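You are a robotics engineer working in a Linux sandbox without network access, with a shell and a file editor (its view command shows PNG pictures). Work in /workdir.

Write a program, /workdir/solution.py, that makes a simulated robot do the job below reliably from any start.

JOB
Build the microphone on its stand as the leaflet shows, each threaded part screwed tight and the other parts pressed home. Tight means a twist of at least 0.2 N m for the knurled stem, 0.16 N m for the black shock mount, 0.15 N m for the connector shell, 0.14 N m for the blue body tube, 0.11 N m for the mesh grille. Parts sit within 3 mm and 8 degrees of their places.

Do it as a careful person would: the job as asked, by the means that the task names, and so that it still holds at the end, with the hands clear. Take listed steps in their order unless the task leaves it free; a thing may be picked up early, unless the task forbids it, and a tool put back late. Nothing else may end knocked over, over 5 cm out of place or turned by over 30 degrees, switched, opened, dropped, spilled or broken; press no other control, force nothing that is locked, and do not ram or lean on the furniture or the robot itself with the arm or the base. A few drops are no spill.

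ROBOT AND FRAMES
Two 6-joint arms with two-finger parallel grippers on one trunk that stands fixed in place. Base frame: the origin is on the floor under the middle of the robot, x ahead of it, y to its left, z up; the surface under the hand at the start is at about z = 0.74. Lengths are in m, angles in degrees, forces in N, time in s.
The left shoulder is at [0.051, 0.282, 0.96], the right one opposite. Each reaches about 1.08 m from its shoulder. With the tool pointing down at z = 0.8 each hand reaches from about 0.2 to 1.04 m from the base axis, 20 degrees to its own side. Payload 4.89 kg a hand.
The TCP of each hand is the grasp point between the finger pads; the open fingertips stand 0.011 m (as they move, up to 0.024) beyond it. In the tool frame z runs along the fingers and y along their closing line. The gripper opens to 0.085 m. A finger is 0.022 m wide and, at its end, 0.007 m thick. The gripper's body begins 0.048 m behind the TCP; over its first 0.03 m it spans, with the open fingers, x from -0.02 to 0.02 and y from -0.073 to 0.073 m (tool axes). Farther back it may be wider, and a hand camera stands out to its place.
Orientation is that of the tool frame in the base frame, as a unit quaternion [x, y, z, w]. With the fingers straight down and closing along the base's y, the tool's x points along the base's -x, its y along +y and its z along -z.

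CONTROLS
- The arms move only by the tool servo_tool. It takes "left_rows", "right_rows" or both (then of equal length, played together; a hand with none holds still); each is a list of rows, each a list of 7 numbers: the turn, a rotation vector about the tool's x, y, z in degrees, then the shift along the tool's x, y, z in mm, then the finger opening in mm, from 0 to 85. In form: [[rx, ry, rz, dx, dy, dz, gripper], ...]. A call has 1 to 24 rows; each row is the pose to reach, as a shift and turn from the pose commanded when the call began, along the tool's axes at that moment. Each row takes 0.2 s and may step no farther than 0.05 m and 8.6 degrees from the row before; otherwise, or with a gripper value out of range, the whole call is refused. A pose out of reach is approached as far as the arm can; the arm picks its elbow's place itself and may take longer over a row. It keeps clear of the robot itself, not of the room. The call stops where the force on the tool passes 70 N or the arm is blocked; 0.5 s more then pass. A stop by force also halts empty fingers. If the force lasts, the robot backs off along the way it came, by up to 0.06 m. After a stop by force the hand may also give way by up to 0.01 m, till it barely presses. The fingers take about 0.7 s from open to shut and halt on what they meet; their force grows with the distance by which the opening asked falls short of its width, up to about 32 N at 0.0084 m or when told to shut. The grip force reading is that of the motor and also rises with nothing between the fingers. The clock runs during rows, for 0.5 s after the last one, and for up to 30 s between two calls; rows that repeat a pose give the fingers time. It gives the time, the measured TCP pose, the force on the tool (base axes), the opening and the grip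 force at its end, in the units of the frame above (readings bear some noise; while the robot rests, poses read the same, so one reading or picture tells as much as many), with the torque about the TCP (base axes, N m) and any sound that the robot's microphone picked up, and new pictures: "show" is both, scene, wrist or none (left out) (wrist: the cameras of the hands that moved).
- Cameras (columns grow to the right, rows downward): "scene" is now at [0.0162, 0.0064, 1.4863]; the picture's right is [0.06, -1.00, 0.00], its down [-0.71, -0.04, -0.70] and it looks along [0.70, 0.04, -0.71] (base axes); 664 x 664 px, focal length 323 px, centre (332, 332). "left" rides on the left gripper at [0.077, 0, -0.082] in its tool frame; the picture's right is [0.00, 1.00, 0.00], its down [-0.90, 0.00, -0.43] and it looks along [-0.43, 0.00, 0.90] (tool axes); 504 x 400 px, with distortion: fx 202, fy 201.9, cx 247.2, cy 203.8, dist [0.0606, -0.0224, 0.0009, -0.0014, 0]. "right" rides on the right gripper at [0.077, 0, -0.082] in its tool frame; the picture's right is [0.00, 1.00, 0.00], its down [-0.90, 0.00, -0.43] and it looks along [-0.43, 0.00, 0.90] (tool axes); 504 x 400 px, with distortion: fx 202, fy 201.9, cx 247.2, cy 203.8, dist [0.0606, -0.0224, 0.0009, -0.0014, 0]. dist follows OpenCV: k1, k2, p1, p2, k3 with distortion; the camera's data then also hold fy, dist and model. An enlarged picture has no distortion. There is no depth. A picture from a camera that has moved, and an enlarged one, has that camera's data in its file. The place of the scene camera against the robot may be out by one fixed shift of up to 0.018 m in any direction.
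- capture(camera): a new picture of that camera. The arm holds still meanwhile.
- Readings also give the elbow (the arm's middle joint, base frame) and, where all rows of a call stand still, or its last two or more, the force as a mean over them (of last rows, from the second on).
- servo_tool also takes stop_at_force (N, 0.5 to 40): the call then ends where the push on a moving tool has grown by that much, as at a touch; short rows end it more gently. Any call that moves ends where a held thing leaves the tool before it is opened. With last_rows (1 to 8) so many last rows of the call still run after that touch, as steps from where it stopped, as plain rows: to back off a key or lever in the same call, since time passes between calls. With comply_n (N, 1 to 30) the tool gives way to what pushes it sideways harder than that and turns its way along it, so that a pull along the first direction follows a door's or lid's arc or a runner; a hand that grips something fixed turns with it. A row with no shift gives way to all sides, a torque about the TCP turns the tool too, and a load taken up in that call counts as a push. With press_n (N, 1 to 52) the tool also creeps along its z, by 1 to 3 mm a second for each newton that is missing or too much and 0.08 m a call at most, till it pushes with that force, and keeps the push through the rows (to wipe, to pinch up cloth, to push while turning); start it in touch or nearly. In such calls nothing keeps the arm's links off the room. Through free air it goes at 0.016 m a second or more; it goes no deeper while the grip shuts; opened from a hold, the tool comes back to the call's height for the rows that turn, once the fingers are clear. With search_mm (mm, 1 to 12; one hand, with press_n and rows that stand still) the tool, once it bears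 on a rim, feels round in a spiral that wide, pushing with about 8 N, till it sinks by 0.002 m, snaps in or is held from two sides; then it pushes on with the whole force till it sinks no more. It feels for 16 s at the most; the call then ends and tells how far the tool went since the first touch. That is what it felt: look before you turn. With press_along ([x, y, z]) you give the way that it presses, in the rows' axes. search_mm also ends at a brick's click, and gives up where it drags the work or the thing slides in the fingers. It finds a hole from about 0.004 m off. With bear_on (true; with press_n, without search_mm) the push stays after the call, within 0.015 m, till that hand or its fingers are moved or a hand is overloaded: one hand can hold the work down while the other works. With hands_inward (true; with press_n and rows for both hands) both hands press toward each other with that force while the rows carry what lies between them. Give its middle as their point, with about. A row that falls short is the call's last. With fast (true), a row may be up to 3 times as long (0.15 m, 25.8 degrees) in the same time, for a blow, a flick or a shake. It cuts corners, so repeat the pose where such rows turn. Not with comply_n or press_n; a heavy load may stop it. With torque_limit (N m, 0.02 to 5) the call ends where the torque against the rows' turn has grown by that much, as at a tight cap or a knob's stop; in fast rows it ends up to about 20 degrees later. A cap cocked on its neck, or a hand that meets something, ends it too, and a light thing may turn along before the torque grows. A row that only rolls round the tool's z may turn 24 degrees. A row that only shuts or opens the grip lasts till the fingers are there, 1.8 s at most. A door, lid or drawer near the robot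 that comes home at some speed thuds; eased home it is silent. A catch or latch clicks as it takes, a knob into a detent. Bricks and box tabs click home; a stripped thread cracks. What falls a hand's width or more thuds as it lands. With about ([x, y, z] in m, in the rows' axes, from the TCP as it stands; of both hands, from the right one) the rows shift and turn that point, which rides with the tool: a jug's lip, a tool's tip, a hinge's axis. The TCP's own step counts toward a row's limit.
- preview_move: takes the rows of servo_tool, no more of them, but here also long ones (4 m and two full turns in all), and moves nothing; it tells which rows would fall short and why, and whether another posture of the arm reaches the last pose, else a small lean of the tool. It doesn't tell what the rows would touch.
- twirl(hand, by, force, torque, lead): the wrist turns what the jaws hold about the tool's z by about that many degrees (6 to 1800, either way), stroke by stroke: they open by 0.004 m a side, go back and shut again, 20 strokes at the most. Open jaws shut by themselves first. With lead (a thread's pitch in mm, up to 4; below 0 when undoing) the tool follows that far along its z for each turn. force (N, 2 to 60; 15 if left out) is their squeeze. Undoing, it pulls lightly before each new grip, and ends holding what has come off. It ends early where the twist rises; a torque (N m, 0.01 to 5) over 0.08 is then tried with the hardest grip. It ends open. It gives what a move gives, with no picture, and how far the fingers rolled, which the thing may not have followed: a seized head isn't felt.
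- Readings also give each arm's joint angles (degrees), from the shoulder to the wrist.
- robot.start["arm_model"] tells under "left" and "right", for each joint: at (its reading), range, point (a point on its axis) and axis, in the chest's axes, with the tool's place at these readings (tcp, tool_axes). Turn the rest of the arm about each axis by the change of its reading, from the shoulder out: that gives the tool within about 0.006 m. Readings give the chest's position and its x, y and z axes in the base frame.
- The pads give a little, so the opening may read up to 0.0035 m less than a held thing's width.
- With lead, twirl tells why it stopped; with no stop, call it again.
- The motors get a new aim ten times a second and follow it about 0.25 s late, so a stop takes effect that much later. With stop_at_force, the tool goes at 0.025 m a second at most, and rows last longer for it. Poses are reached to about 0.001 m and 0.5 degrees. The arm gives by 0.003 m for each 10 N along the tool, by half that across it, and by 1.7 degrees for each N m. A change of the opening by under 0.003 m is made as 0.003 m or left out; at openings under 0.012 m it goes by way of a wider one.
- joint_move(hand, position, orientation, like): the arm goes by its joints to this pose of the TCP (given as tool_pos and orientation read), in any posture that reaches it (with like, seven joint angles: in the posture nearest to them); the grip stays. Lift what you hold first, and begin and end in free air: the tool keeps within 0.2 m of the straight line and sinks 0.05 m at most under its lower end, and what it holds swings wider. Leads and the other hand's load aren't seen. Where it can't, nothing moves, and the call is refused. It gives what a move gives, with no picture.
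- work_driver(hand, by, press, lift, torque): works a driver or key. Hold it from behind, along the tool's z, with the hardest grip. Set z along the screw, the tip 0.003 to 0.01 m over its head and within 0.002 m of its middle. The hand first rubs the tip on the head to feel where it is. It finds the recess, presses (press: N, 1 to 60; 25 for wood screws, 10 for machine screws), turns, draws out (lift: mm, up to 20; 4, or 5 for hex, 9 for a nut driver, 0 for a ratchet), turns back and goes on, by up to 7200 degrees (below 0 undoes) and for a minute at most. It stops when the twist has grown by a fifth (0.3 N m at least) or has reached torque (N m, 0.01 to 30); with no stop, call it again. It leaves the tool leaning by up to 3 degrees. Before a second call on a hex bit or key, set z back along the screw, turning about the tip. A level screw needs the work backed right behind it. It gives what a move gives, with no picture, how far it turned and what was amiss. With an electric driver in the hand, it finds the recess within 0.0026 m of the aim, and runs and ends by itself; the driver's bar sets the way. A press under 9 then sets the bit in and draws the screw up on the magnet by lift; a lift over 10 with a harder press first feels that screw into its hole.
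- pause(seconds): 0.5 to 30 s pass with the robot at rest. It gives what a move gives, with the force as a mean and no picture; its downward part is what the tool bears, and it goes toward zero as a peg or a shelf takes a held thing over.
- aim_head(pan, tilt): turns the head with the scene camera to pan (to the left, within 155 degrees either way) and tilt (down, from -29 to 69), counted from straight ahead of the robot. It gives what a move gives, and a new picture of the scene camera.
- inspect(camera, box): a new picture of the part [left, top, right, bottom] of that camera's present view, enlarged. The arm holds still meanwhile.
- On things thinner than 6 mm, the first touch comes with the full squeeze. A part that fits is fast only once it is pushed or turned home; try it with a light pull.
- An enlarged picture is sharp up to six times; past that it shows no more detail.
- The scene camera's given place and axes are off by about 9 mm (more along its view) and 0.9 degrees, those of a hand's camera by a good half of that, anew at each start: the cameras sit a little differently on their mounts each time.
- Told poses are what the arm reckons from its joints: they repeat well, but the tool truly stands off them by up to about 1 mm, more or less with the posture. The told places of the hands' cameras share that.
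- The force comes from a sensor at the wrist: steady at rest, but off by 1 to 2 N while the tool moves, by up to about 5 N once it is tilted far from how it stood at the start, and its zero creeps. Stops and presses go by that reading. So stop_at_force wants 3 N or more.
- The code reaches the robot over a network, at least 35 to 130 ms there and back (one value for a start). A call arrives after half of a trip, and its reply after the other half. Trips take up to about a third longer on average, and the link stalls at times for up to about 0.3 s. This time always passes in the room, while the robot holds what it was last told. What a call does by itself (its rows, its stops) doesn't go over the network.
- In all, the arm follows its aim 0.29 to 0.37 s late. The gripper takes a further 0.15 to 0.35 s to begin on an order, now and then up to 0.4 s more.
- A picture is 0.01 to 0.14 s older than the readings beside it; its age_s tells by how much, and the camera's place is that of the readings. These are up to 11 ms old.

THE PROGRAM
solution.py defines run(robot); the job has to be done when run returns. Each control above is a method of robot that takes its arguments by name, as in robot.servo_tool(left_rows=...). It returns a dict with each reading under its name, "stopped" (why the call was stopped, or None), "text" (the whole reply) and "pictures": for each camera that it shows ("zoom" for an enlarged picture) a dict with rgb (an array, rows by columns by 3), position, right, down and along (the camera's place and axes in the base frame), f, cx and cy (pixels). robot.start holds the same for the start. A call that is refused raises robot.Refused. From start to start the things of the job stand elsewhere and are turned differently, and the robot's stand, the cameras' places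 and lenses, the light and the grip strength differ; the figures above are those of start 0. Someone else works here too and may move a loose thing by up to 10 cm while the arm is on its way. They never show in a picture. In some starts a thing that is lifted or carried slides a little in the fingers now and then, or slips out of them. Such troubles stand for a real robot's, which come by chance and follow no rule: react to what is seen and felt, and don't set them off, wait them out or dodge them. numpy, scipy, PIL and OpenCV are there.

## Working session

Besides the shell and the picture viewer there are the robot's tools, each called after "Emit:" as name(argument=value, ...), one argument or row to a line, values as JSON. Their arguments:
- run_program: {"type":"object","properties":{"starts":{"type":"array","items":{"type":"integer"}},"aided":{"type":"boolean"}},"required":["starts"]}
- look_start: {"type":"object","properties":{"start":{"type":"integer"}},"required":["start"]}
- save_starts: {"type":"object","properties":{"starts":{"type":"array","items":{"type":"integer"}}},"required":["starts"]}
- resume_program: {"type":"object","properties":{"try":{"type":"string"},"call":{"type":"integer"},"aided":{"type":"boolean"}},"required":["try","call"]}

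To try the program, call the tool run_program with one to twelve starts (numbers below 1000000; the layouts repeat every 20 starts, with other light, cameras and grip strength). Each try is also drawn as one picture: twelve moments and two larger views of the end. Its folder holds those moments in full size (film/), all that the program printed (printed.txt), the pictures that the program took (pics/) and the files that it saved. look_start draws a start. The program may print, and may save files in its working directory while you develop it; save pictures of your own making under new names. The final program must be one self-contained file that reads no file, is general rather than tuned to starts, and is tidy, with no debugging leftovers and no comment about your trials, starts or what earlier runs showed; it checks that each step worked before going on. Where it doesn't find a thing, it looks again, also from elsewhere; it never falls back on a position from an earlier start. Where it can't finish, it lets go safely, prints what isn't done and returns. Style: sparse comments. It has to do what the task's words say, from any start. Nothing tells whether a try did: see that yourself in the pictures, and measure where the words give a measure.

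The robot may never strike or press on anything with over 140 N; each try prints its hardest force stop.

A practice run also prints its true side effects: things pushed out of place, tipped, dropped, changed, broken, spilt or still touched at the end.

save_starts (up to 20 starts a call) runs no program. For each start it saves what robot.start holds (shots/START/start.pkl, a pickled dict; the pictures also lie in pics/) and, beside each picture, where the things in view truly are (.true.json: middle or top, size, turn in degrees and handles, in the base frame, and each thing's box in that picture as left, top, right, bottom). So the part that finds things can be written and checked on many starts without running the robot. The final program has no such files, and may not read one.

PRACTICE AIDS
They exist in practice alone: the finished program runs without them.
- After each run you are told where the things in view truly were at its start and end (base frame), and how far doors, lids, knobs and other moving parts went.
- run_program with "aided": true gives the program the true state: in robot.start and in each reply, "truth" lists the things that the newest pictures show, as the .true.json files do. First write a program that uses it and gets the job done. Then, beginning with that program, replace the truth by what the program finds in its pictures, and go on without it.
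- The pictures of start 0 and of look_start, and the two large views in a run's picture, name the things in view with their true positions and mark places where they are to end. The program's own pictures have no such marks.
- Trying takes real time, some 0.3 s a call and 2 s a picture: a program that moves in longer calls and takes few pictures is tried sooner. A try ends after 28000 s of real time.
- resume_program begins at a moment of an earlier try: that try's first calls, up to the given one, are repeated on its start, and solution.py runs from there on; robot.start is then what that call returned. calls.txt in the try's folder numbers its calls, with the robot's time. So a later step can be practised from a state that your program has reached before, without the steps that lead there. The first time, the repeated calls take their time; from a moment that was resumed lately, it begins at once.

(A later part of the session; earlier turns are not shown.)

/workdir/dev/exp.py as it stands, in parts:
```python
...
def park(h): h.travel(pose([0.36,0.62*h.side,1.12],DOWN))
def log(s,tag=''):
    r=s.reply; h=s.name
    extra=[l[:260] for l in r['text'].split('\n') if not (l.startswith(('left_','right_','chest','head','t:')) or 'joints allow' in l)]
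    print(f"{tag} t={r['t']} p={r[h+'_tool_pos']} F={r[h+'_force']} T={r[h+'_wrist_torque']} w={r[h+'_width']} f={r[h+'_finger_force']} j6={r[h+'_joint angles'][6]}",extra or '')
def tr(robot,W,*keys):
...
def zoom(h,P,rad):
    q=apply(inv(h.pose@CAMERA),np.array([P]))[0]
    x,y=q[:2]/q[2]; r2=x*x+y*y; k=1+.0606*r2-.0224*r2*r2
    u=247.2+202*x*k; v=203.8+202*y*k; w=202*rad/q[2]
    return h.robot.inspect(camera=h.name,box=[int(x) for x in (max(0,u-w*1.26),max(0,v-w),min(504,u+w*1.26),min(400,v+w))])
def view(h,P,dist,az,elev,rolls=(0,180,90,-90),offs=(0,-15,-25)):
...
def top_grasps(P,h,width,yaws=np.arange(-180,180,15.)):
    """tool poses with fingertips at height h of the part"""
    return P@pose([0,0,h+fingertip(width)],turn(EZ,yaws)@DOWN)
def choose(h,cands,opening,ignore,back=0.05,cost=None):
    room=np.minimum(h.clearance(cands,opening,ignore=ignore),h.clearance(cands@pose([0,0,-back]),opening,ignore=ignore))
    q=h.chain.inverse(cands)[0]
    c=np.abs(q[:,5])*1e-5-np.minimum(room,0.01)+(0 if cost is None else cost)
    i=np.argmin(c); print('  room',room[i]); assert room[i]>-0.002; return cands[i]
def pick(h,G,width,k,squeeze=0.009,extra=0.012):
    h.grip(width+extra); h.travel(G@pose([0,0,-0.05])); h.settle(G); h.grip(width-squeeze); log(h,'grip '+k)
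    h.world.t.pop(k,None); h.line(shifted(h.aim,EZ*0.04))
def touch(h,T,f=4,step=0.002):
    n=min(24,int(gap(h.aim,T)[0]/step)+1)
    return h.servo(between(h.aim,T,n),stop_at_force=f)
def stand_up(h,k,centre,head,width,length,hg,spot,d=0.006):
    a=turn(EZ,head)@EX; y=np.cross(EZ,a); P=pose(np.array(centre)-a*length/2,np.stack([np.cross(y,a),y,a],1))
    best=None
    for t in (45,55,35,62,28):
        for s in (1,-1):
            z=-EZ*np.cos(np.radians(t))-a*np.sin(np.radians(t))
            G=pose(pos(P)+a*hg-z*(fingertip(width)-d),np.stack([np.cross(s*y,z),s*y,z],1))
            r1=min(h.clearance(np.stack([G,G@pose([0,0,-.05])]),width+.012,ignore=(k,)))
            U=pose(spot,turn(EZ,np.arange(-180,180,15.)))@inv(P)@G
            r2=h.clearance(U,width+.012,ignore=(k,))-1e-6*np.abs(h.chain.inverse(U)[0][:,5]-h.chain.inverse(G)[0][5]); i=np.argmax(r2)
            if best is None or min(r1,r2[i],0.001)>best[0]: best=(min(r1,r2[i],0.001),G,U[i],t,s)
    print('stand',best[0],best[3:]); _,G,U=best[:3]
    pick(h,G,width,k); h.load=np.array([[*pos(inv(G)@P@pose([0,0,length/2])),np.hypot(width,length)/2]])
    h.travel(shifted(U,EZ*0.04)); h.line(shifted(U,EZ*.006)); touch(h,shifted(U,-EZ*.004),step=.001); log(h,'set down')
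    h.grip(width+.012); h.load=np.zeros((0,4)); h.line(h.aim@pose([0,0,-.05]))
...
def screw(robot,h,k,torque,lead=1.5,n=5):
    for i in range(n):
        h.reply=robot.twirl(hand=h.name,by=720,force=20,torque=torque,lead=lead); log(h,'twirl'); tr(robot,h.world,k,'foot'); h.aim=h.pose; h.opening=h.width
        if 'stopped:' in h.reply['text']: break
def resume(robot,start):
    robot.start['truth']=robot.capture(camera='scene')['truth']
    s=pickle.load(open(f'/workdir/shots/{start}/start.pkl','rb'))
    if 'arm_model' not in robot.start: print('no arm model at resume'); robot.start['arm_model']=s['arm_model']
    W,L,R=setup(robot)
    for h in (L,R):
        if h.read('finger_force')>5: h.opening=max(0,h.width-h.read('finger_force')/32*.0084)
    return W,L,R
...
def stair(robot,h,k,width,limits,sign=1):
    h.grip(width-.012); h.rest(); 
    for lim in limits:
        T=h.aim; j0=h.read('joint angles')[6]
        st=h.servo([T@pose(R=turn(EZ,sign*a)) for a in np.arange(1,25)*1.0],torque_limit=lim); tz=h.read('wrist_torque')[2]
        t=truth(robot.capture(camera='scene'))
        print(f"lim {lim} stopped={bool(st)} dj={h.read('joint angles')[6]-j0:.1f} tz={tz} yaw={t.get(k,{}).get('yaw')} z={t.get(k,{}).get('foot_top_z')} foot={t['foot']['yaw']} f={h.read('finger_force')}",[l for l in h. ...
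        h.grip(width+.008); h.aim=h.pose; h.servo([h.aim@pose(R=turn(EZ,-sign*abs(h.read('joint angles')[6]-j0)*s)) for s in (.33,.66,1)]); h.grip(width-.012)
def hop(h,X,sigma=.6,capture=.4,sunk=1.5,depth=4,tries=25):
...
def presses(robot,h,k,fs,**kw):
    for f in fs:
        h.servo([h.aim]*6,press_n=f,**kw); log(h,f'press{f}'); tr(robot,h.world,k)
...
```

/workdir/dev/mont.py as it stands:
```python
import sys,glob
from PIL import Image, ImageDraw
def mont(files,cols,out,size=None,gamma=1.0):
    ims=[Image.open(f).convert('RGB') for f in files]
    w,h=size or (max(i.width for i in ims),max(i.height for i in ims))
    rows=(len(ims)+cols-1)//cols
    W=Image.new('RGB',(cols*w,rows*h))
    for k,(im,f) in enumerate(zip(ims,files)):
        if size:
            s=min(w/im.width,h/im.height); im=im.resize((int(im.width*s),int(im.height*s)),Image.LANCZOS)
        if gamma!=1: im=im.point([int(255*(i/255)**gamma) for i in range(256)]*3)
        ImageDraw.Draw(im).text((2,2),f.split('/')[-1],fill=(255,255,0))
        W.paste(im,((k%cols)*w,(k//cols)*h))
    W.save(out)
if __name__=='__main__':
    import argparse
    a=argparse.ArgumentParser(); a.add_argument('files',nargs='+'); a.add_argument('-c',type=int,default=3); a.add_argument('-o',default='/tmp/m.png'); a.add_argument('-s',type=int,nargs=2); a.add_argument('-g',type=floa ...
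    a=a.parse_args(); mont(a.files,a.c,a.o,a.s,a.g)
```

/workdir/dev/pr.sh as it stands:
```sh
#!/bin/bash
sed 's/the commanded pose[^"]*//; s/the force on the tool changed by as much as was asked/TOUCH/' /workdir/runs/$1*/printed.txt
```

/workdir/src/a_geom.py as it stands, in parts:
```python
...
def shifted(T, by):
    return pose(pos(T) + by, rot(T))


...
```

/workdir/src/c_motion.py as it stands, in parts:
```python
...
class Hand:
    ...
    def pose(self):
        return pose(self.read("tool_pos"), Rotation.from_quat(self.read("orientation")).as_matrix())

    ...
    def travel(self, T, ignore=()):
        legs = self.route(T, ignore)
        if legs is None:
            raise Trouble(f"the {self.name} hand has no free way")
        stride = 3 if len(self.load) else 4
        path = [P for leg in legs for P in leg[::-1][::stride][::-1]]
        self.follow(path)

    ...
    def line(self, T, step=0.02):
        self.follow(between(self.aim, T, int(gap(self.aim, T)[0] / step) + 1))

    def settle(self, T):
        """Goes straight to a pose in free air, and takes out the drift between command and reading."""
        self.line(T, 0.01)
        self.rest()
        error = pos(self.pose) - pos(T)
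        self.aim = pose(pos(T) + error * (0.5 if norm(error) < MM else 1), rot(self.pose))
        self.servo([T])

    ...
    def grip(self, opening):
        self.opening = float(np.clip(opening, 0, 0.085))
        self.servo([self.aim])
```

View /tmp/m1.png

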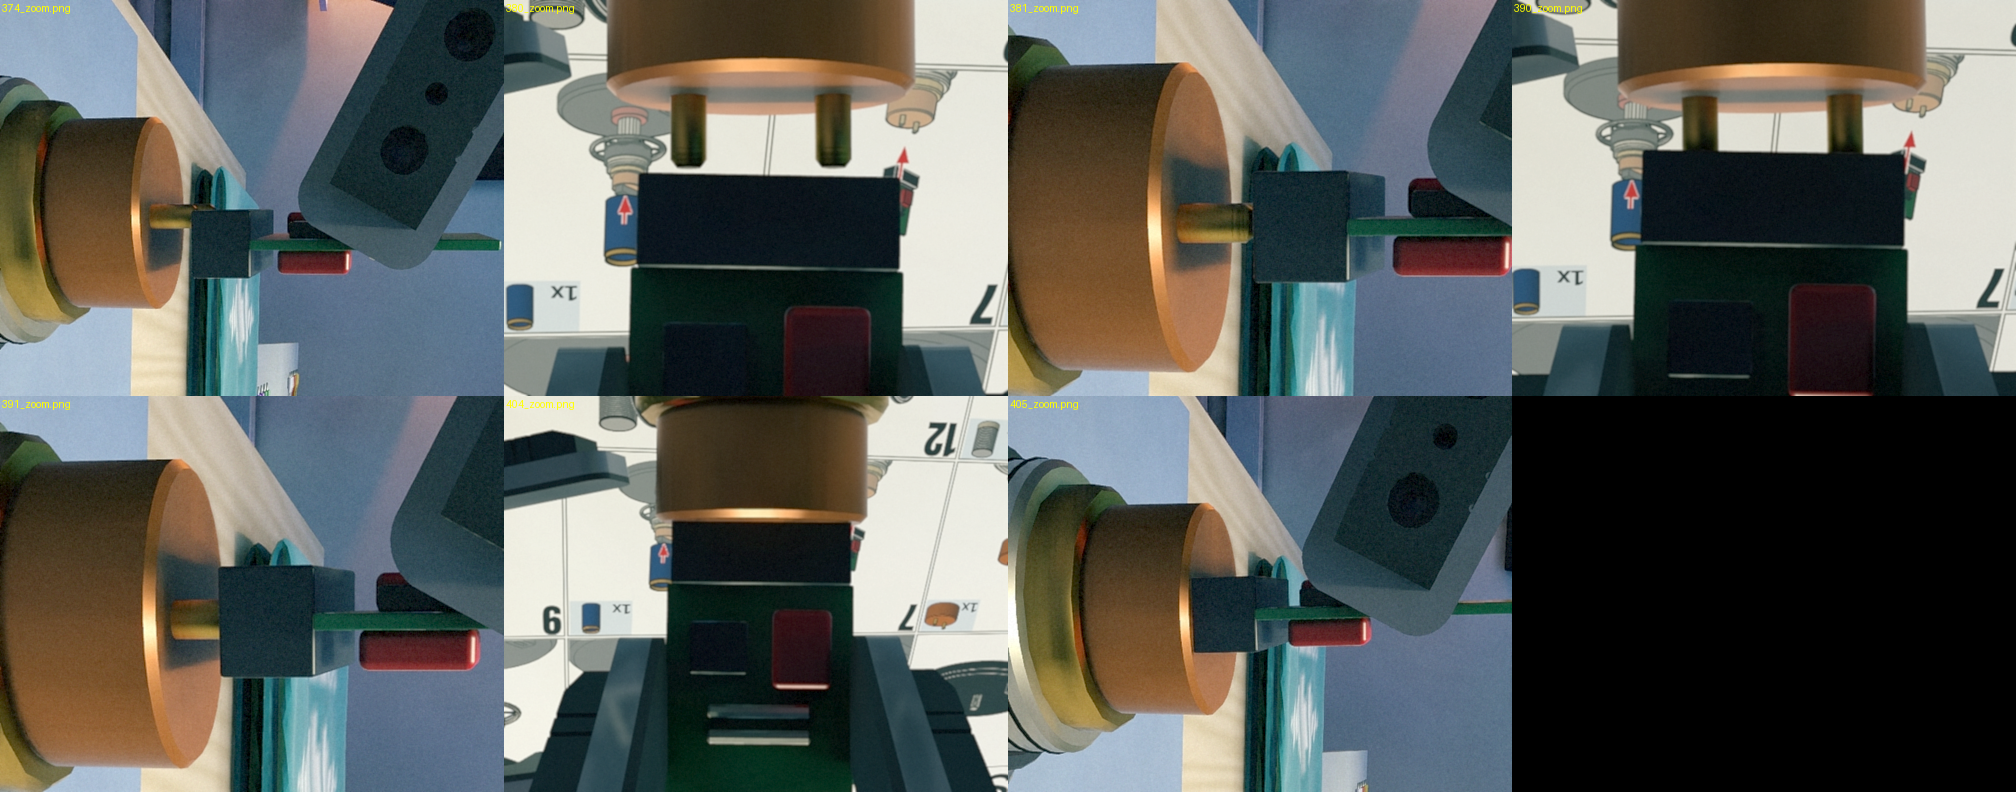

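```bash
cd /workdir; tail -1 runs/021_start18/calls.txt; sed -i 's/for t in (45,55,35,62,28):/for t in (45,55,35,62,28,20,10,0):/; s/print(.stand.,best\[0\],best\[3:\]);/print("stand",best[0],best[3:]); assert best[0]>-.001;/' dev/exp.py; cat > solution.py <<'E'
import sys; sys.path.insert(0,'/workdir/dev')
from exp import *
def run(robot):
    W,L,R=resume(robot,18); park(L); park(R); tr(robot,W,'tube')
    c=W.t['tube']['centre']
    stand_up(R,'tube',c,93,.048,.087,.062,[.44,-.13,.752]); R.travel(shifted(R.aim,EZ*.1)); tr(robot,W,'tube')
    F=np.array([.5838,-.0016,.752])
    k='tube'; c=np.array(W.t[k]['centre']); c[2]=.752
    G=choose(R,top_grasps(pose(c),.060,.048),.06,(k,)); pick(R,G,.048,k); tr(robot,W,k); W.t.pop(k,None)
    X=shifted(G,F-c); R.travel(shifted(X,EZ*.22)); R.settle(shifted(X,EZ*.18)); R.settle(shifted(X,EZ*.110)); tr(robot,W,k)
    P=[.5838,-.0016,.861]; W.t.pop(k,None)
    for az in (170,90): print(view(L,P,.15,az,8)); zoom(L,P,.03)
    zoom(R,P,.04)
    print('CALL',robot._n)
    R.touch(-EZ*.006); log(R,'touch'); tr(robot,W,k); print(pos(X))
E
```

```text
364 811.9 s capture
```

Emit:
resume_program(
  try="021_start18",
  call=364,
  aided=true,
)

```text
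start 18: the program crashed; ended at 823 s after 6 calls; force stops 0; side effects: none; picture: runs/022_start18/film.png
truly, at the start (base frame, m): heavy round stand foot middle [0.584, -0.002, 0.772], turned -90.0 degrees; red rubber damper middle [0.401, -0.035, 0.757], turned 9.0 degrees; knurled stem middle [0.562, 0.279, 0.765], turned -149.0 degrees; black shock mount middle [0.478, 0.254, 0.767], turned -167.0 degrees; connector shell middle [0.496, 0.352, 0.774], turned 5.0 degrees; copper output transformer middle [0.61, 0.348, 0.764], turned 25.0 degrees; green circuit board middle [0.425, -0.35, 0.757], turned -72.0 degrees; blue body tube middle [0.578, -0.161, 0.776], turned 96.0 degrees; cream capsule deck middle [0.719, -0.333, 0.766], turned -37.0 degrees; gold microphone capsule middle [0.58, -0.308, 0.758], turned 107.0 degrees; mesh grille middle [0.632, -0.365, 0.777], turned -175.0 degrees; pop screen middle [0.467, -0.301, 0.878], turned -90.0 degrees; microphone work board middle [0.659, -0.002, 0.754], turned -90.0 degrees; microphone leaflet middle [0.82, -0.003, 0.885], turned -90.0 degrees
truly, at the end (base frame, m): heavy round stand foot middle [0.584, -0.002, 0.772], turned -90.0 degrees; red rubber damper middle [0.585, -0.002, 0.777], turned 1.0 degrees; knurled stem middle [0.584, -0.002, 0.801], turned 9.0 degrees; black shock mount middle [0.584, -0.002, 0.826], turned -172.0 degrees; connector shell middle [0.584, -0.002, 0.847], turned 2.0 degrees; copper output transformer middle [0.584, -0.002, 0.873], turned -80.0 degrees; green circuit board middle [0.584, -0.002, 0.902], turned 100.0 degrees; blue body tube middle [0.575, -0.161, 0.776], turned -177.0 degrees; cream capsule deck middle [0.719, -0.334, 0.766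], turned -37.0 degrees; gold microphone capsule middle [0.581, -0.308, 0.758], turned 108.0 degrees; mesh grille middle [0.632, -0.362, 0.777], turned 99.0 degrees; pop screen middle [0.467, -0.301, 0.878], turned -90.0 degrees
   truth tube ([0.575, -0.161, 0.776], -177.0, 90, [0.749, 0.803])
stand -0.0023536565913966872 (20, 1)
Traceback (most recent call last):
  File "solution.py", line 6, in run
    stand_up(R,'tube',c,93,.048,.087,.062,[.44,-.13,.752]); R.travel(shifted(R.aim,EZ*.1)); tr(robot,W,'tube')
    ~~~~~~~~^^^^^^^^^^^^^^^^^^^^^^^^^^^^^^^^^^^^^^^^^^^^^^
  File "/workdir/dev/exp.py", line 79, in stand_up
    print("stand",best[0],best[3:]); assert best[0]>-.001; _,G,U=best[:3]
                                            ^^^^^^^^^^^^^
AssertionError
```

```bash
cd /workdir; python dev/mont.py $(ls runs/022_start18/pics/*zoom.png) -c 4 -g 0.7 -o /tmp/m1.png; tail -1 runs/022_start18/calls.txt
```

```text
370 823.2 s capturels: cannot access 'runs/022_start18/pics/*zoom.png': No such file or directory
usage: mont.py [-h] [-c C] [-o O] [-s S S] [-g G] files [files ...]
mont.py: error: the following arguments are required: files
```

View /tmp/m1.png

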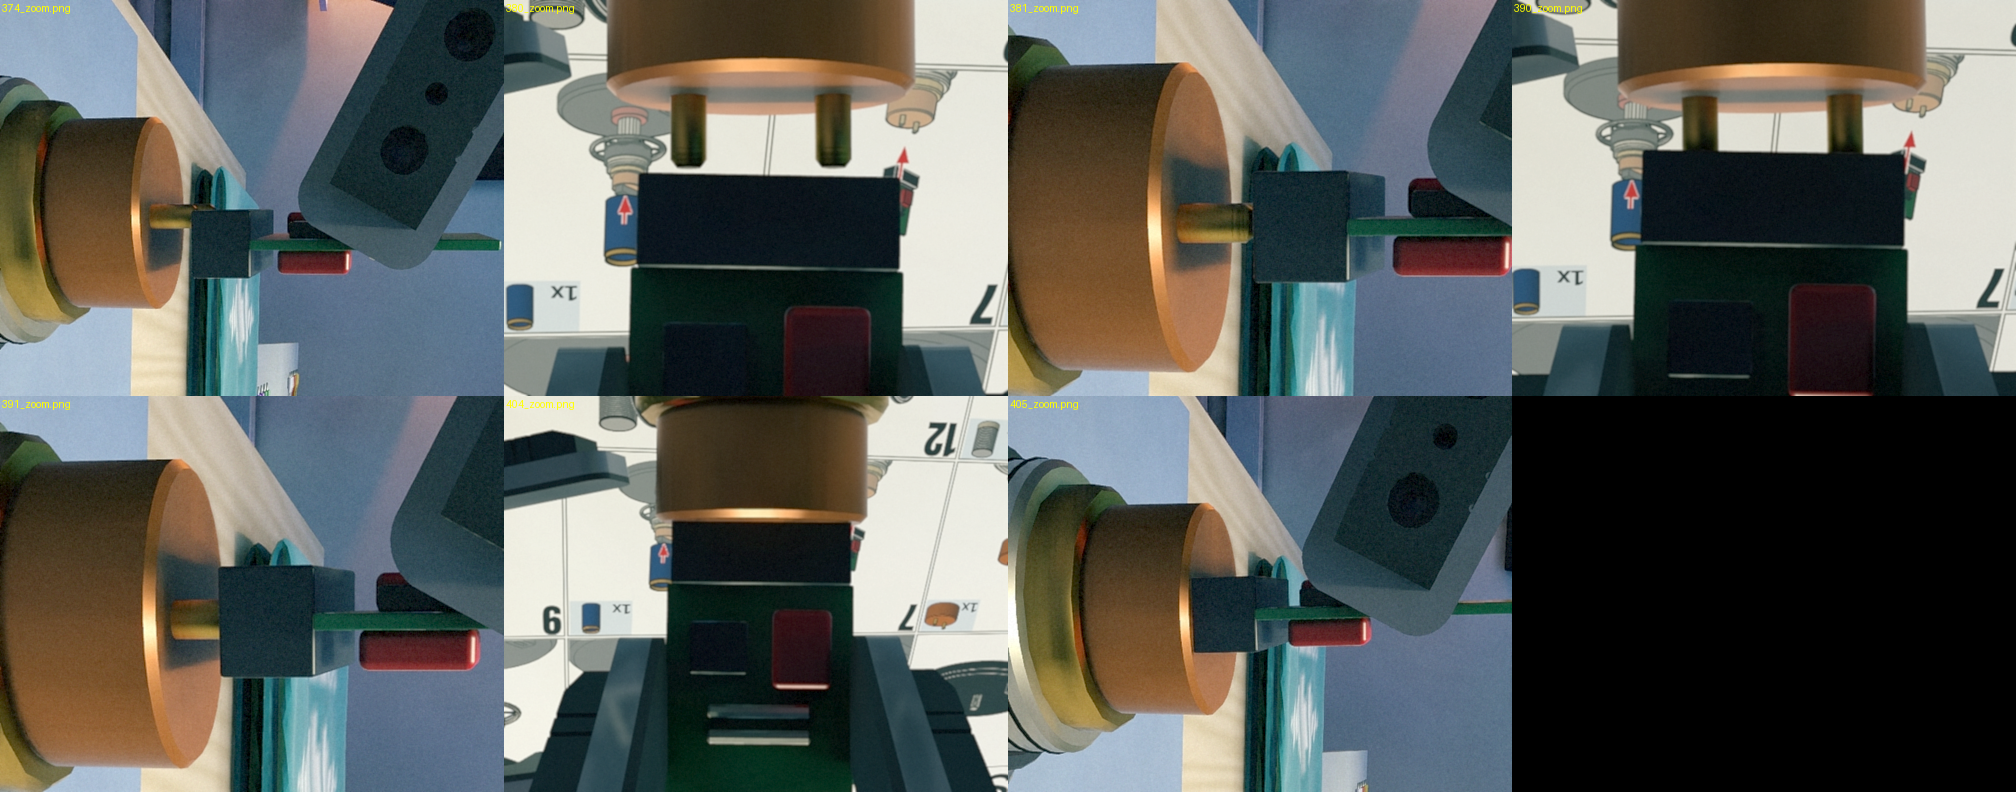

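```bash
cd /workdir; sed -i 's/assert best\[0\]>-.001;/assert best[0]>-.003;/' dev/exp.py; sed -i 's/\.087,\.062,/.087,.055,/' solution.py; rm /tmp/m1.png
```

```text
(no output)
```

Emit:
resume_program(
  try="021_start18",
  call=364,
  aided=true,
)

```text
start 18: the program crashed; ended at 894 s after 43 calls; force stops 0; side effects: studio mic body is still touched; picture: runs/023_start18/film.png
truly, at the start (base frame, m): heavy round stand foot middle [0.584, -0.002, 0.772], turned -90.0 degrees; red rubber damper middle [0.401, -0.035, 0.757], turned 9.0 degrees; knurled stem middle [0.562, 0.279, 0.765], turned -149.0 degrees; black shock mount middle [0.478, 0.254, 0.767], turned -167.0 degrees; connector shell middle [0.496, 0.352, 0.774], turned 5.0 degrees; copper output transformer middle [0.61, 0.348, 0.764], turned 25.0 degrees; green circuit board middle [0.425, -0.35, 0.757], turned -72.0 degrees; blue body tube middle [0.578, -0.161, 0.776], turned 96.0 degrees; cream capsule deck middle [0.719, -0.333, 0.766], turned -37.0 degrees; gold microphone capsule middle [0.58, -0.308, 0.758], turned 107.0 degrees; mesh grille middle [0.632, -0.365, 0.777], turned -175.0 degrees; pop screen middle [0.467, -0.301, 0.878], turned -90.0 degrees; microphone work board middle [0.659, -0.002, 0.754], turned -90.0 degrees; microphone leaflet middle [0.82, -0.003, 0.885], turned -90.0 degrees
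truly, at the end (base frame, m): heavy round stand foot middle [0.584, -0.002, 0.772], turned -90.0 degrees; red rubber damper middle [0.585, -0.002, 0.777], turned 1.0 degrees; knurled stem middle [0.584, -0.002, 0.801], turned 9.0 degrees; black shock mount middle [0.584, -0.002, 0.826], turned -172.0 degrees; connector shell middle [0.584, -0.002, 0.847], turned 2.0 degrees; copper output transformer middle [0.584, -0.002, 0.873], turned -80.0 degrees; green circuit board middle [0.584, -0.002, 0.902], turned 100.0 degrees; blue body tube middle [0.583, -0.002, 0.905], turned -11.0 degrees; cream capsule deck middle [0.719, -0.334, 0.766], turned -37.0 degrees; gold microphone capsule middle [0.581, -0.308, 0.758], turned 108.0 degrees; mesh grille middle [0.632, -0.362, 0.777], turned 99.0 degrees; pop screen middle [0.467, -0.301, 0.878], turned -90.0 degrees; microphone work board middle [0.659, -0.002, 0.754], turned -90.0 degrees; microphone leaflet middle [0.82, -0.003, 0.885], turned -90.0 degrees
   truth tube ([0.575, -0.161, 0.776], -177.0, 90, [0.749, 0.803])
stand -0.0023530095576110746 (20, 1)
grip tube t=835.4 p=[0.574, -0.1444, 0.7904] F=[1.3, -0.1, 0.5] T=[0.03, 0.14, -0.06] w=0.0469 f=29.5 j6=-69.1 
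set down t=844.0 p=[0.4542, -0.1304, 0.8126] F=[-0.1, 1.5, 0.9] T=[-0.15, -0.02, 0.13] w=0.0469 f=29.6 j6=-175.2 ["stopped in row 10 (right hand): the force on the tool changed by as much as was asked; the commanded pose now lies on the row's line, as far along as the tool got"]
   truth tube ([0.439, -0.131, 0.795], -11.0, 0, [0.752, 0.839])
  room 0.021348835427677116
grip tube t=883.0 p=[0.4396, -0.1315, 0.8334] F=[0.7, -0.7, 1.2] T=[0.21, 0.07, 0.01] w=0.0479 f=37.4 j6=5.7 
   truth tube ([0.439, -0.131, 0.835], -12.0, 0, [0.792, 0.879])
   truth tube ([0.583, -0.002, 0.905], -11.0, 0, [0.862, 0.949])
False
Traceback (most recent call last):
  File "solution.py", line 12, in run
    for az in (170,90): print(view(L,P,.15,az,8)); zoom(L,P,.03)
                                                   ~~~~^^^^^^^^^
  File "/workdir/dev/exp.py", line 42, in zoom
    return h.robot.inspect(camera=h.name,box=[int(x) for x in (max(0,u-w*1.26),max(0,v-w),min(504,u+w*1.26),min(400,v+w))])
           ~~~~~~~~~~~~~~~^^^^^^^^^^^^^^^^^^^^^^^^^^^^^^^^^^^^^^^^^^^^^^^^^^^^^^^^^^^^^^^^^^^^^^^^^^^^^^^^^^^^^^^^^^^^^^^^^
Refused: -29 is not a number from 0 to 504
```

```bash
cd /workdir; python dev/mont.py $(ls runs/023_start18/pics/*zoom.png) -c 4 -g 0.7 -o /tmp/m1.png; tail -1 runs/023_start18/calls.txt
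```

```text
406 893.8 s capturels: cannot access 'runs/023_start18/pics/*zoom.png': No such file or directory
usage: mont.py [-h] [-c C] [-o O] [-s S S] [-g G] files [files ...]
mont.py: error: the following arguments are required: files
```

View /tmp/m1.png

```text
The path /tmp/m1.png does not exist. Please provide a valid path.
```

```bash
cd /workdir; cat > solution.py <<'E'
import sys; sys.path.insert(0,'/workdir/dev')
from exp import *
def run(robot):
    W,L,R=resume(robot,18); R.opening=.039; k='tube'; W.t.pop(k,None)
    P=[.5838,-.0016,.861]
    print(view(L,P,.15,90,8)); zoom(L,P,.03); zoom(R,P,.04)
    X=shifted(R.aim,-EZ*.002)
    print(hop(R,X,sunk=1.8,depth=4,tries=14)); log(R); tr(robot,W,k); zoom(L,P,.03)
    R.touch(-EZ*.006); log(R,'touch'); tr(robot,W,k); zoom(L,P,.03)
    screw(robot,R,k,.25); zoom(L,P,.03); print('CALL',robot._n)
    stair(robot,R,k,.048,[.1,.15,.2,.25,.3,.4,.5,.6,.7,.8,1.0,1.2]); tr(robot,W,'stem','mount','shell','transformer','tube')
E
```

```text
(no output)
```

Emit:
resume_program(
  try="023_start18",
  call=406,
  aided=true,
)

```text
start 18: the program ran to its end; ended at 1075 s after 80 calls; force stops 0; side effects: studio mic body is still touched; picture: runs/024_start18/film.png
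truly, at the start (base frame, m): heavy round stand foot middle [0.584, -0.002, 0.772], turned -90.0 degrees; red rubber damper middle [0.401, -0.035, 0.757], turned 9.0 degrees; knurled stem middle [0.562, 0.279, 0.765], turned -149.0 degrees; black shock mount middle [0.478, 0.254, 0.767], turned -167.0 degrees; connector shell middle [0.496, 0.352, 0.774], turned 5.0 degrees; copper output transformer middle [0.61, 0.348, 0.764], turned 25.0 degrees; green circuit board middle [0.425, -0.35, 0.757], turned -72.0 degrees; blue body tube middle [0.578, -0.161, 0.776], turned 96.0 degrees; cream capsule deck middle [0.719, -0.333, 0.766], turned -37.0 degrees; gold microphone capsule middle [0.58, -0.308, 0.758], turned 107.0 degrees; mesh grille middle [0.632, -0.365, 0.777], turned -175.0 degrees; pop screen middle [0.467, -0.301, 0.878], turned -90.0 degrees; microphone work board middle [0.659, -0.002, 0.754], turned -90.0 degrees; microphone leaflet middle [0.82, -0.003, 0.885], turned -90.0 degrees
truly, at the end (base frame, m): heavy round stand foot middle [0.584, -0.002, 0.772], turned -91.0 degrees; red rubber damper middle [0.585, -0.002, 0.777], turned 1.0 degrees; knurled stem middle [0.584, -0.002, 0.801], turned -5.0 degrees; black shock mount middle [0.584, -0.002, 0.826], turned 174.0 degrees; connector shell middle [0.584, -0.002, 0.847], turned -16.0 degrees; copper output transformer middle [0.584, -0.002, 0.873], turned -98.0 degrees; green circuit board middle [0.584, -0.002, 0.902], turned 82.0 degrees; blue body tube middle [0.584, -0.002, 0.897], turned -30.0 degrees; cream capsule deck middle [0.719, -0.334, 0.766], turned -37.0 degrees; gold microphone capsule middle [0.581, -0.308, 0.758], turned 108.0 degrees; mesh grille middle [0.632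, -0.362, 0.777], turned 99.0 degrees; pop screen middle [0.467, -0.301, 0.878], turned -90.0 degrees; microphone work board middle [0.659, -0.002, 0.754], turned -90.0 degrees; microphone leaflet middle [0.82, -0.003, 0.885], turned -90.0 degrees
and): the force on the tool changed by as much as was asked; the commanded pose now lies on the row's line, as far along as the tool got"]
   truth tube ([0.584, -0.002, 0.9], -11.0, 0, [0.856, 0.944])
touch t=906.8 p=[0.5841, -0.0019, 0.9384] F=[1.1, -1.6, 1.4] T=[0.19, 0.08, 0.01] w=0.0479 f=36.7 j6=11.8 ["stopped in row 7 (right hand): the force on the tool changed by as much as was asked; the commanded pose now lies on the row's line, as far along as the tool got"]
   truth tube ([0.584, -0.002, 0.9], -11.0, 0, [0.856, 0.944])
twirl t=959.6 p=[0.5846, -0.0017, 0.9372] F=[1.3, -0.7, 1.2] T=[0.09, 0.18, 0.0] w=0.0713 f=0.0 j6=11.8 ['fingers rolled: 720.0', 'strokes: 6']
   truth tube ([0.584, -0.002, 0.898], -11.0, 0, [0.855, 0.942])
   truth foot ([0.584, -0.002, 0.772], -90.0, 0, [0.752, 0.793])
twirl t=998.4 p=[0.5844, -0.0017, 0.937] F=[1.1, -0.9, 1.5] T=[0.14, 0.16, 0.0] w=0.0709 f=0.1 j6=27.0 ['fingers rolled: 350.0', 'strokes: 5', 'stopped: the twist at the wrist rose to the torque asked for']
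   truth tube ([0.584, -0.002, 0.897], -16.0, 0, [0.854, 0.941])
   truth foot ([0.584, -0.002, 0.772], -90.0, 0, [0.752, 0.793])
CALL 18
lim 0.1 stopped=True dj=0.6 tz=-0.15 yaw=-17.0 z=[0.853, 0.941] foot=-90.0 f=37.8 []
lim 0.15 stopped=True dj=0.5 tz=-0.15 yaw=-17.0 z=[0.853, 0.941] foot=-90.0 f=38.0 []
lim 0.2 stopped=True dj=0.8 tz=-0.05 yaw=-17.0 z=[0.853, 0.94] foot=-90.0 f=38.0 []
lim 0.25 stopped=True dj=1.4 tz=-0.04 yaw=-18.0 z=[0.853, 0.94] foot=-90.0 f=37.8 []
lim 0.3 stopped=True dj=1.1 tz=-0.03 yaw=-18.0 z=[0.853, 0.94] foot=-90.0 f=38.1 []
lim 0.4 stopped=True dj=1.5 tz=0.0 yaw=-18.0 z=[0.853, 0.941] foot=-90.0 f=37.7 []
lim 0.5 stopped=True dj=2.2 tz=-0.05 yaw=-18.0 z=[0.853, 0.94] foot=-90.0 f=37.8 []
lim 0.6 stopped=True dj=2.7 tz=-0.04 yaw=-18.0 z=[0.853, 0.94] foot=-90.0 f=37.8 []
lim 0.7 stopped=True dj=4.4 tz=0.08 yaw=-19.0 z=[0.853, 0.941] foot=-90.0 f=38.0 []
lim 0.8 stopped=True dj=8.1 tz=-0.18 yaw=-23.0 z=[0.853, 0.941] foot=-90.0 f=37.3 []
lim 1.0 stopped=True dj=13.4 tz=0.11 yaw=-27.0 z=[0.853, 0.94] foot=-90.0 f=37.6 []
lim 1.2 stopped=False dj=22.8 tz=0.65 yaw=-30.0 z=[0.853, 0.941] foot=-91.0 f=37.7 []
   truth stem ([0.584, -0.002, 0.801], -5.0, 0, [0.782, 0.82])
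   truth mount ([0.584, -0.002, 0.826], 174.0, 0, [0.81, 0.841])
   truth shell ([0.584, -0.002, 0.847], -16.0, 0, [0.825, 0.869])
   truth transformer ([0.584, -0.002, 0.873], -98.0, 0, [0.86, 0.885])
   truth tube ([0.584, -0.002, 0.897], -30.0, 0, [0.853, 0.941])
```

```bash
cd /workdir; python dev/mont.py $(ls runs/024_start18/pics/*zoom.png) -c 4 -g 0.7 -o /tmp/m1.png; grep -n twirl runs/024_start18/calls.txt; dev/pr.sh 024 | head -24 | cut -c1-330
```

```text
73:73 169.1 s twirl
76:76 216.4 s twirl
142:142 289.5 s twirl
171:171 366.0 s twirl
173:173 402.7 s twirl
204:204 486.9 s twirl
206:206 524.6 s twirl
419:419 959.6 s twirl
421:421 998.4 s twirl
True
  hop [0. 0.] landed [ 0.1 -0.3 -2.7] S [ 1.5 -2.2  1.5]
True
 t=904.7 p=[0.584, -0.0018, 0.9384] F=[1.5, -2.2, 1.5] T=[0.2, 0.09, 0.01] w=0.0479 f=37.0 j6=11.9 ["stopped in row 17 (right hand): TOUCH; "]
   truth tube ([0.584, -0.002, 0.9], -11.0, 0, [0.856, 0.944])
touch t=906.8 p=[0.5841, -0.0019, 0.9384] F=[1.1, -1.6, 1.4] T=[0.19, 0.08, 0.01] w=0.0479 f=36.7 j6=11.8 ["stopped in row 7 (right hand): TOUCH; "]
   truth tube ([0.584, -0.002, 0.9], -11.0, 0, [0.856, 0.944])
twirl t=959.6 p=[0.5846, -0.0017, 0.9372] F=[1.3, -0.7, 1.2] T=[0.09, 0.18, 0.0] w=0.0713 f=0.0 j6=11.8 ['fingers rolled: 720.0', 'strokes: 6']
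   truth tube ([0.584, -0.002, 0.898], -11.0, 0, [0.855, 0.942])
   truth foot ([0.584, -0.002, 0.772], -90.0, 0, [0.752, 0.793])
twirl t=998.4 p=[0.5844, -0.0017, 0.937] F=[1.1, -0.9, 1.5] T=[0.14, 0.16, 0.0] w=0.0709 f=0.1 j6=27.0 ['fingers rolled: 350.0', 'strokes: 5', 'stopped: the twist at the wrist rose to the torque asked for']
   truth tube ([0.584, -0.002, 0.897], -16.0, 0, [0.854, 0.941])
   truth foot ([0.584, -0.002, 0.772], -90.0, 0, [0.752, 0.793])
CALL 18
lim 0.1 stopped=True dj=0.6 tz=-0.15 yaw=-17.0 z=[0.853, 0.941] foot=-90.0 f=37.8 []
lim 0.15 stopped=True dj=0.5 tz=-0.15 yaw=-17.0 z=[0.853, 0.941] foot=-90.0 f=38.0 []
lim 0.2 stopped=True dj=0.8 tz=-0.05 yaw=-17.0 z=[0.853, 0.94] foot=-90.0 f=38.0 []
lim 0.25 stopped=True dj=1.4 tz=-0.04 yaw=-18.0 z=[0.853, 0.94] foot=-90.0 f=37.8 []
lim 0.3 stopped=True dj=1.1 tz=-0.03 yaw=-18.0 z=[0.853, 0.94] foot=-90.0 f=38.1 []
lim 0.4 stopped=True dj=1.5 tz=0.0 yaw=-18.0 z=[0.853, 0.941] foot=-90.0 f=37.7 []
lim 0.5 stopped=True dj=2.2 tz=-0.05 yaw=-18.0 z=[0.853, 0.94] foot=-90.0 f=37.8 []
lim 0.6 stopped=True dj=2.7 tz=-0.04 yaw=-18.0 z=[0.853, 0.94] foot=-90.0 f=37.8 []
lim 0.7 stopped=True dj=4.4 tz=0.08 yaw=-19.0 z=[0.853, 0.941] foot=-90.0 f=38.0 []
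lim 0.8 stopped=True dj=8.1 tz=-0.18 yaw=-23.0 z=[0.853, 0.941] foot=-90.0 f=37.3 []
```

View /tmp/m1.png

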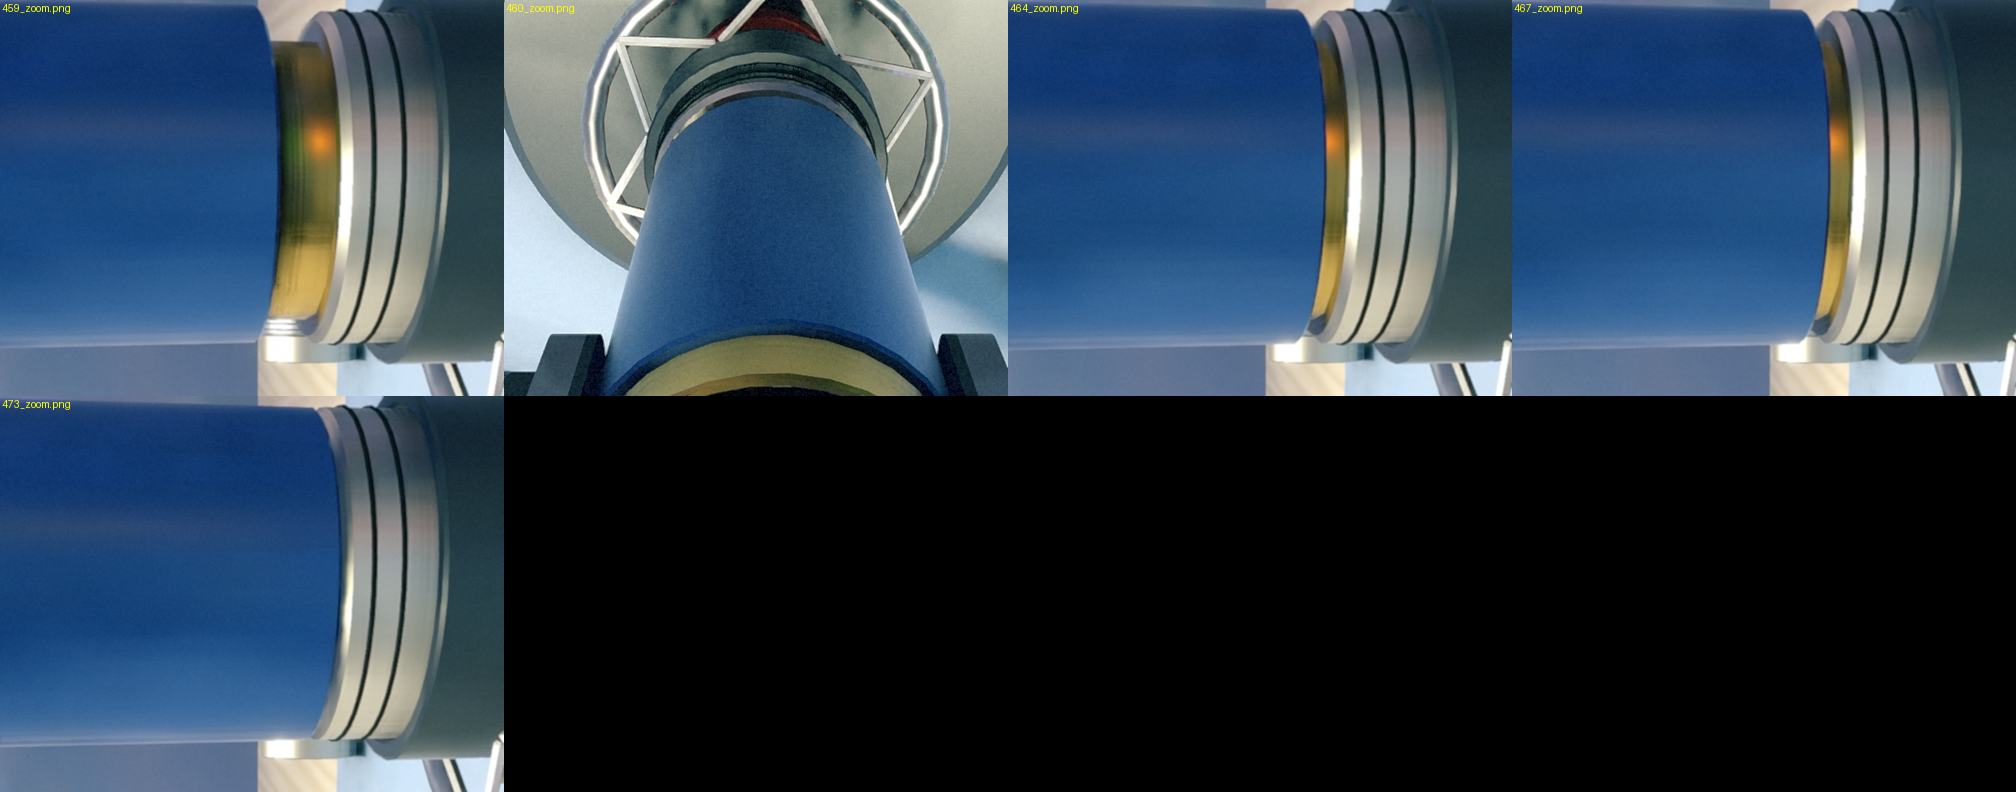

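```bash
cd /workdir
cat > solution.py <<'E'
import sys; sys.path.insert(0,'/workdir/dev')
from exp import *
def run(robot):
    W,L,R=resume(robot,18); tr(robot,W,'stem','mount','shell','transformer','tube'); R.line(shifted(R.aim,EZ*.06)); k='deck'
    F=np.array([.5843,-.0018,.752]); P=[.584,-.0018,.941]
    c=np.array(W.t[k]['centre']); c[2]=.752
    G=choose(R,top_grasps(pose(c),.0095,.022),.034,(k,)); pick(R,G,.022,k); tr(robot,W,k); W.t.pop(k,None)
    X=shifted(G,F-c); R.travel(shifted(X,EZ*.23)); R.settle(shifted(X,EZ*.191)); tr(robot,W,k); W.t.pop(k,None)
    print(view(L,P,.15,90,8)); zoom(L,P,.03); zoom(R,P,.04)
    X=shifted(X,EZ*.188)
    print(hop(R,X,sunk=1.3,depth=3,tries=14)); log(R); tr(robot,W,k); zoom(L,P,.03)
    print('CALL',robot._n)
    presses(robot,R,k,[4,8,12,16,20,25,30]); zoom(L,P,.03)
    R.grip(.04); R.line(R.aim@pose([0,0,-.04])); tr(robot,W,k)
E
```

```text
(no output)
```

Emit:
resume_program(
  try="024_start18",
  call=421,
  aided=true,
)

```text
start 18: the program ran to its end; ended at 1044 s after 44 calls; force stops 0; side effects: none; picture: runs/025_start18/film.png
truly, at the start (base frame, m): heavy round stand foot middle [0.584, -0.002, 0.772], turned -90.0 degrees; red rubber damper middle [0.401, -0.035, 0.757], turned 9.0 degrees; knurled stem middle [0.562, 0.279, 0.765], turned -149.0 degrees; black shock mount middle [0.478, 0.254, 0.767], turned -167.0 degrees; connector shell middle [0.496, 0.352, 0.774], turned 5.0 degrees; copper output transformer middle [0.61, 0.348, 0.764], turned 25.0 degrees; green circuit board middle [0.425, -0.35, 0.757], turned -72.0 degrees; blue body tube middle [0.578, -0.161, 0.776], turned 96.0 degrees; cream capsule deck middle [0.719, -0.333, 0.766], turned -37.0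 degrees; gold microphone capsule middle [0.58, -0.308, 0.758], turned 107.0 degrees; mesh grille middle [0.632, -0.365, 0.777], turned -175.0 degrees; pop screen middle [0.467, -0.301, 0.878], turned -90.0 degrees; microphone work board middle [0.659, -0.002, 0.754], turned -90.0 degrees; microphone leaflet middle [0.82, -0.003, 0.885], turned -90.0 degrees
truly, at the end (base frame, m): heavy round stand foot middle [0.584, -0.002, 0.772], turned -90.0 degrees; red rubber damper middle [0.585, -0.002, 0.777], turned 1.0 degrees; knurled stem middle [0.584, -0.002, 0.801], turned 7.0 degrees; black shock mount middle [0.584, -0.002, 0.826], turned -174.0 degrees; connector shell middle [0.584, -0.002, 0.847], turned -4.0 degrees; blue body tube middle [0.584, -0.002, 0.897], turned -16.0 degrees; cream capsule deck middle [0.584, -0.002, 0.949], turned -38.0 degrees; gold microphone capsule middle [0.581, -0.308, 0.758], turned 108.0 degrees; mesh grille middle [0.632, -0.362, 0.777], turned 99.0 degrees; pop screen middle [0.467, -0.301, 0.878], turned -90.0 degrees; microphone leaflet middle [0.82, -0.003, 0.885], turned -90.0 degrees; microphone work board middle [0.659, -0.002, 0.754], turned -90.0 degrees
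   truth stem ([0.584, -0.002, 0.801], 7.0, 0, [0.782, 0.82])
   truth mount ([0.584, -0.002, 0.826], -174.0, 0, [0.81, 0.841])
   truth shell ([0.584, -0.002, 0.847], -4.0, 0, [0.825, 0.869])
   truth transformer None
   truth tube ([0.584, -0.002, 0.897], -16.0, 0, [0.854, 0.941])
  room 0.010373493238043152
grip deck t=1010.0 p=[0.7185, -0.3341, 0.7862] F=[0.6, -1.3, 3.7] T=[0.19, 0.13, 0.02] w=0.0215 f=32.8 j6=-4.3 
   truth deck ([0.719, -0.334, 0.805], -37.0, 0, [0.791, 0.82])
   truth deck ([0.585, -0.002, 0.956], -37.0, 1, [0.941, 0.97])
True
  hop [0. 0.] landed [-1.   0.  -2.7]  [ 1.1 -1.3  1.6]
True
 t=1027.0 p=[0.5833, -0.0018, 0.9709] F=[1.1, -1.3, 1.6] T=[0.18, 0.18, 0.02] w=0.0215 f=34.2 j6=27.1 
   truth deck ([0.584, -0.002, 0.951], -37.0, 1, [0.936, 0.965])
CALL 27
press4 t=1029.0 p=[0.5835, -0.0016, 0.9704] F=[1.3, -1.6, 4.3] T=[0.25, 0.23, 0.01] w=0.0215 f=33.5 j6=27.0 
   truth deck ([0.584, -0.002, 0.95], -37.0, 1, [0.936, 0.964])
press8 t=1030.9 p=[0.5835, -0.0014, 0.9703] F=[0.8, -1.6, 8.8] T=[0.18, 0.23, 0.01] w=0.0215 f=33.6 j6=27.0 
   truth deck ([0.584, -0.002, 0.95], -37.0, 0, [0.936, 0.964])
press12 t=1032.8 p=[0.5836, -0.0015, 0.9702] F=[0.7, -1.8, 12.8] T=[0.23, 0.28, 0.01] w=0.0215 f=33.6 j6=27.0 
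   truth deck ([0.584, -0.002, 0.95], -37.0, 0, [0.936, 0.964])
press16 t=1034.7 p=[0.5838, -0.0014, 0.9701] F=[-0.2, -1.8, 16.6] T=[0.14, 0.26, 0.01] w=0.0215 f=33.2 j6=27.0 
   truth deck ([0.584, -0.002, 0.95], -37.0, 0, [0.935, 0.964])
press20 t=1036.6 p=[0.5835, -0.0017, 0.9689] F=[-3.9, -2.6, 19.5] T=[0.07, 0.22, 0.06] w=0.0215 f=33.7 j6=27.4 ['heard: snap']
   truth deck ([0.584, -0.002, 0.949], -38.0, 0, [0.934, 0.963])
press25 t=1038.5 p=[0.5834, -0.0017, 0.9686] F=[-2.4, -3.4, 25.5] T=[0.05, 0.22, 0.05] w=0.0215 f=34.2 j6=27.5 
   truth deck ([0.584, -0.002, 0.949], -38.0, 0, [0.934, 0.963])
press30 t=1040.3 p=[0.5834, -0.0016, 0.9685] F=[-3.3, -4.0, 29.5] T=[0.07, 0.2, 0.06] w=0.0215 f=33.8 j6=27.5 
   truth deck ([0.584, -0.002, 0.949], -38.0, 0, [0.934, 0.963])
   truth deck ([0.584, -0.002, 0.949], -38.0, 0, [0.935, 0.963])
```

```bash
cd /workdir; python dev/mont.py $(ls runs/025_start18/pics/*zoom.png) -c 4 -g 0.7 -o /tmp/m1.png; tail -1 runs/025_start18/calls.txt; dev/pr.sh 025 | head -14 | cut -c1-200
```

```text
465 1044.0 s capture
   truth stem ([0.584, -0.002, 0.801], 7.0, 0, [0.782, 0.82])
   truth mount ([0.584, -0.002, 0.826], -174.0, 0, [0.81, 0.841])
   truth shell ([0.584, -0.002, 0.847], -4.0, 0, [0.825, 0.869])
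   truth transformer None
   truth tube ([0.584, -0.002, 0.897], -16.0, 0, [0.854, 0.941])
  room 0.010373493238043152
grip deck t=1010.0 p=[0.7185, -0.3341, 0.7862] F=[0.6, -1.3, 3.7] T=[0.19, 0.13, 0.02] w=0.0215 f=32.8 j6=-4.3 
   truth deck ([0.719, -0.334, 0.805], -37.0, 0, [0.791, 0.82])
   truth deck ([0.585, -0.002, 0.956], -37.0, 1, [0.941, 0.97])
True
  hop [0. 0.] landed [-1.   0.  -2.7]  [ 1.1 -1.3  1.6]
True
 t=1027.0 p=[0.5833, -0.0018, 0.9709] F=[1.1, -1.3, 1.6] T=[0.18, 0.18, 0.02] w=0.0215 f=34.2 j6=27.1 
   truth deck ([0.584, -0.002, 0.951], -37.0, 1, [0.936, 0.965])
```

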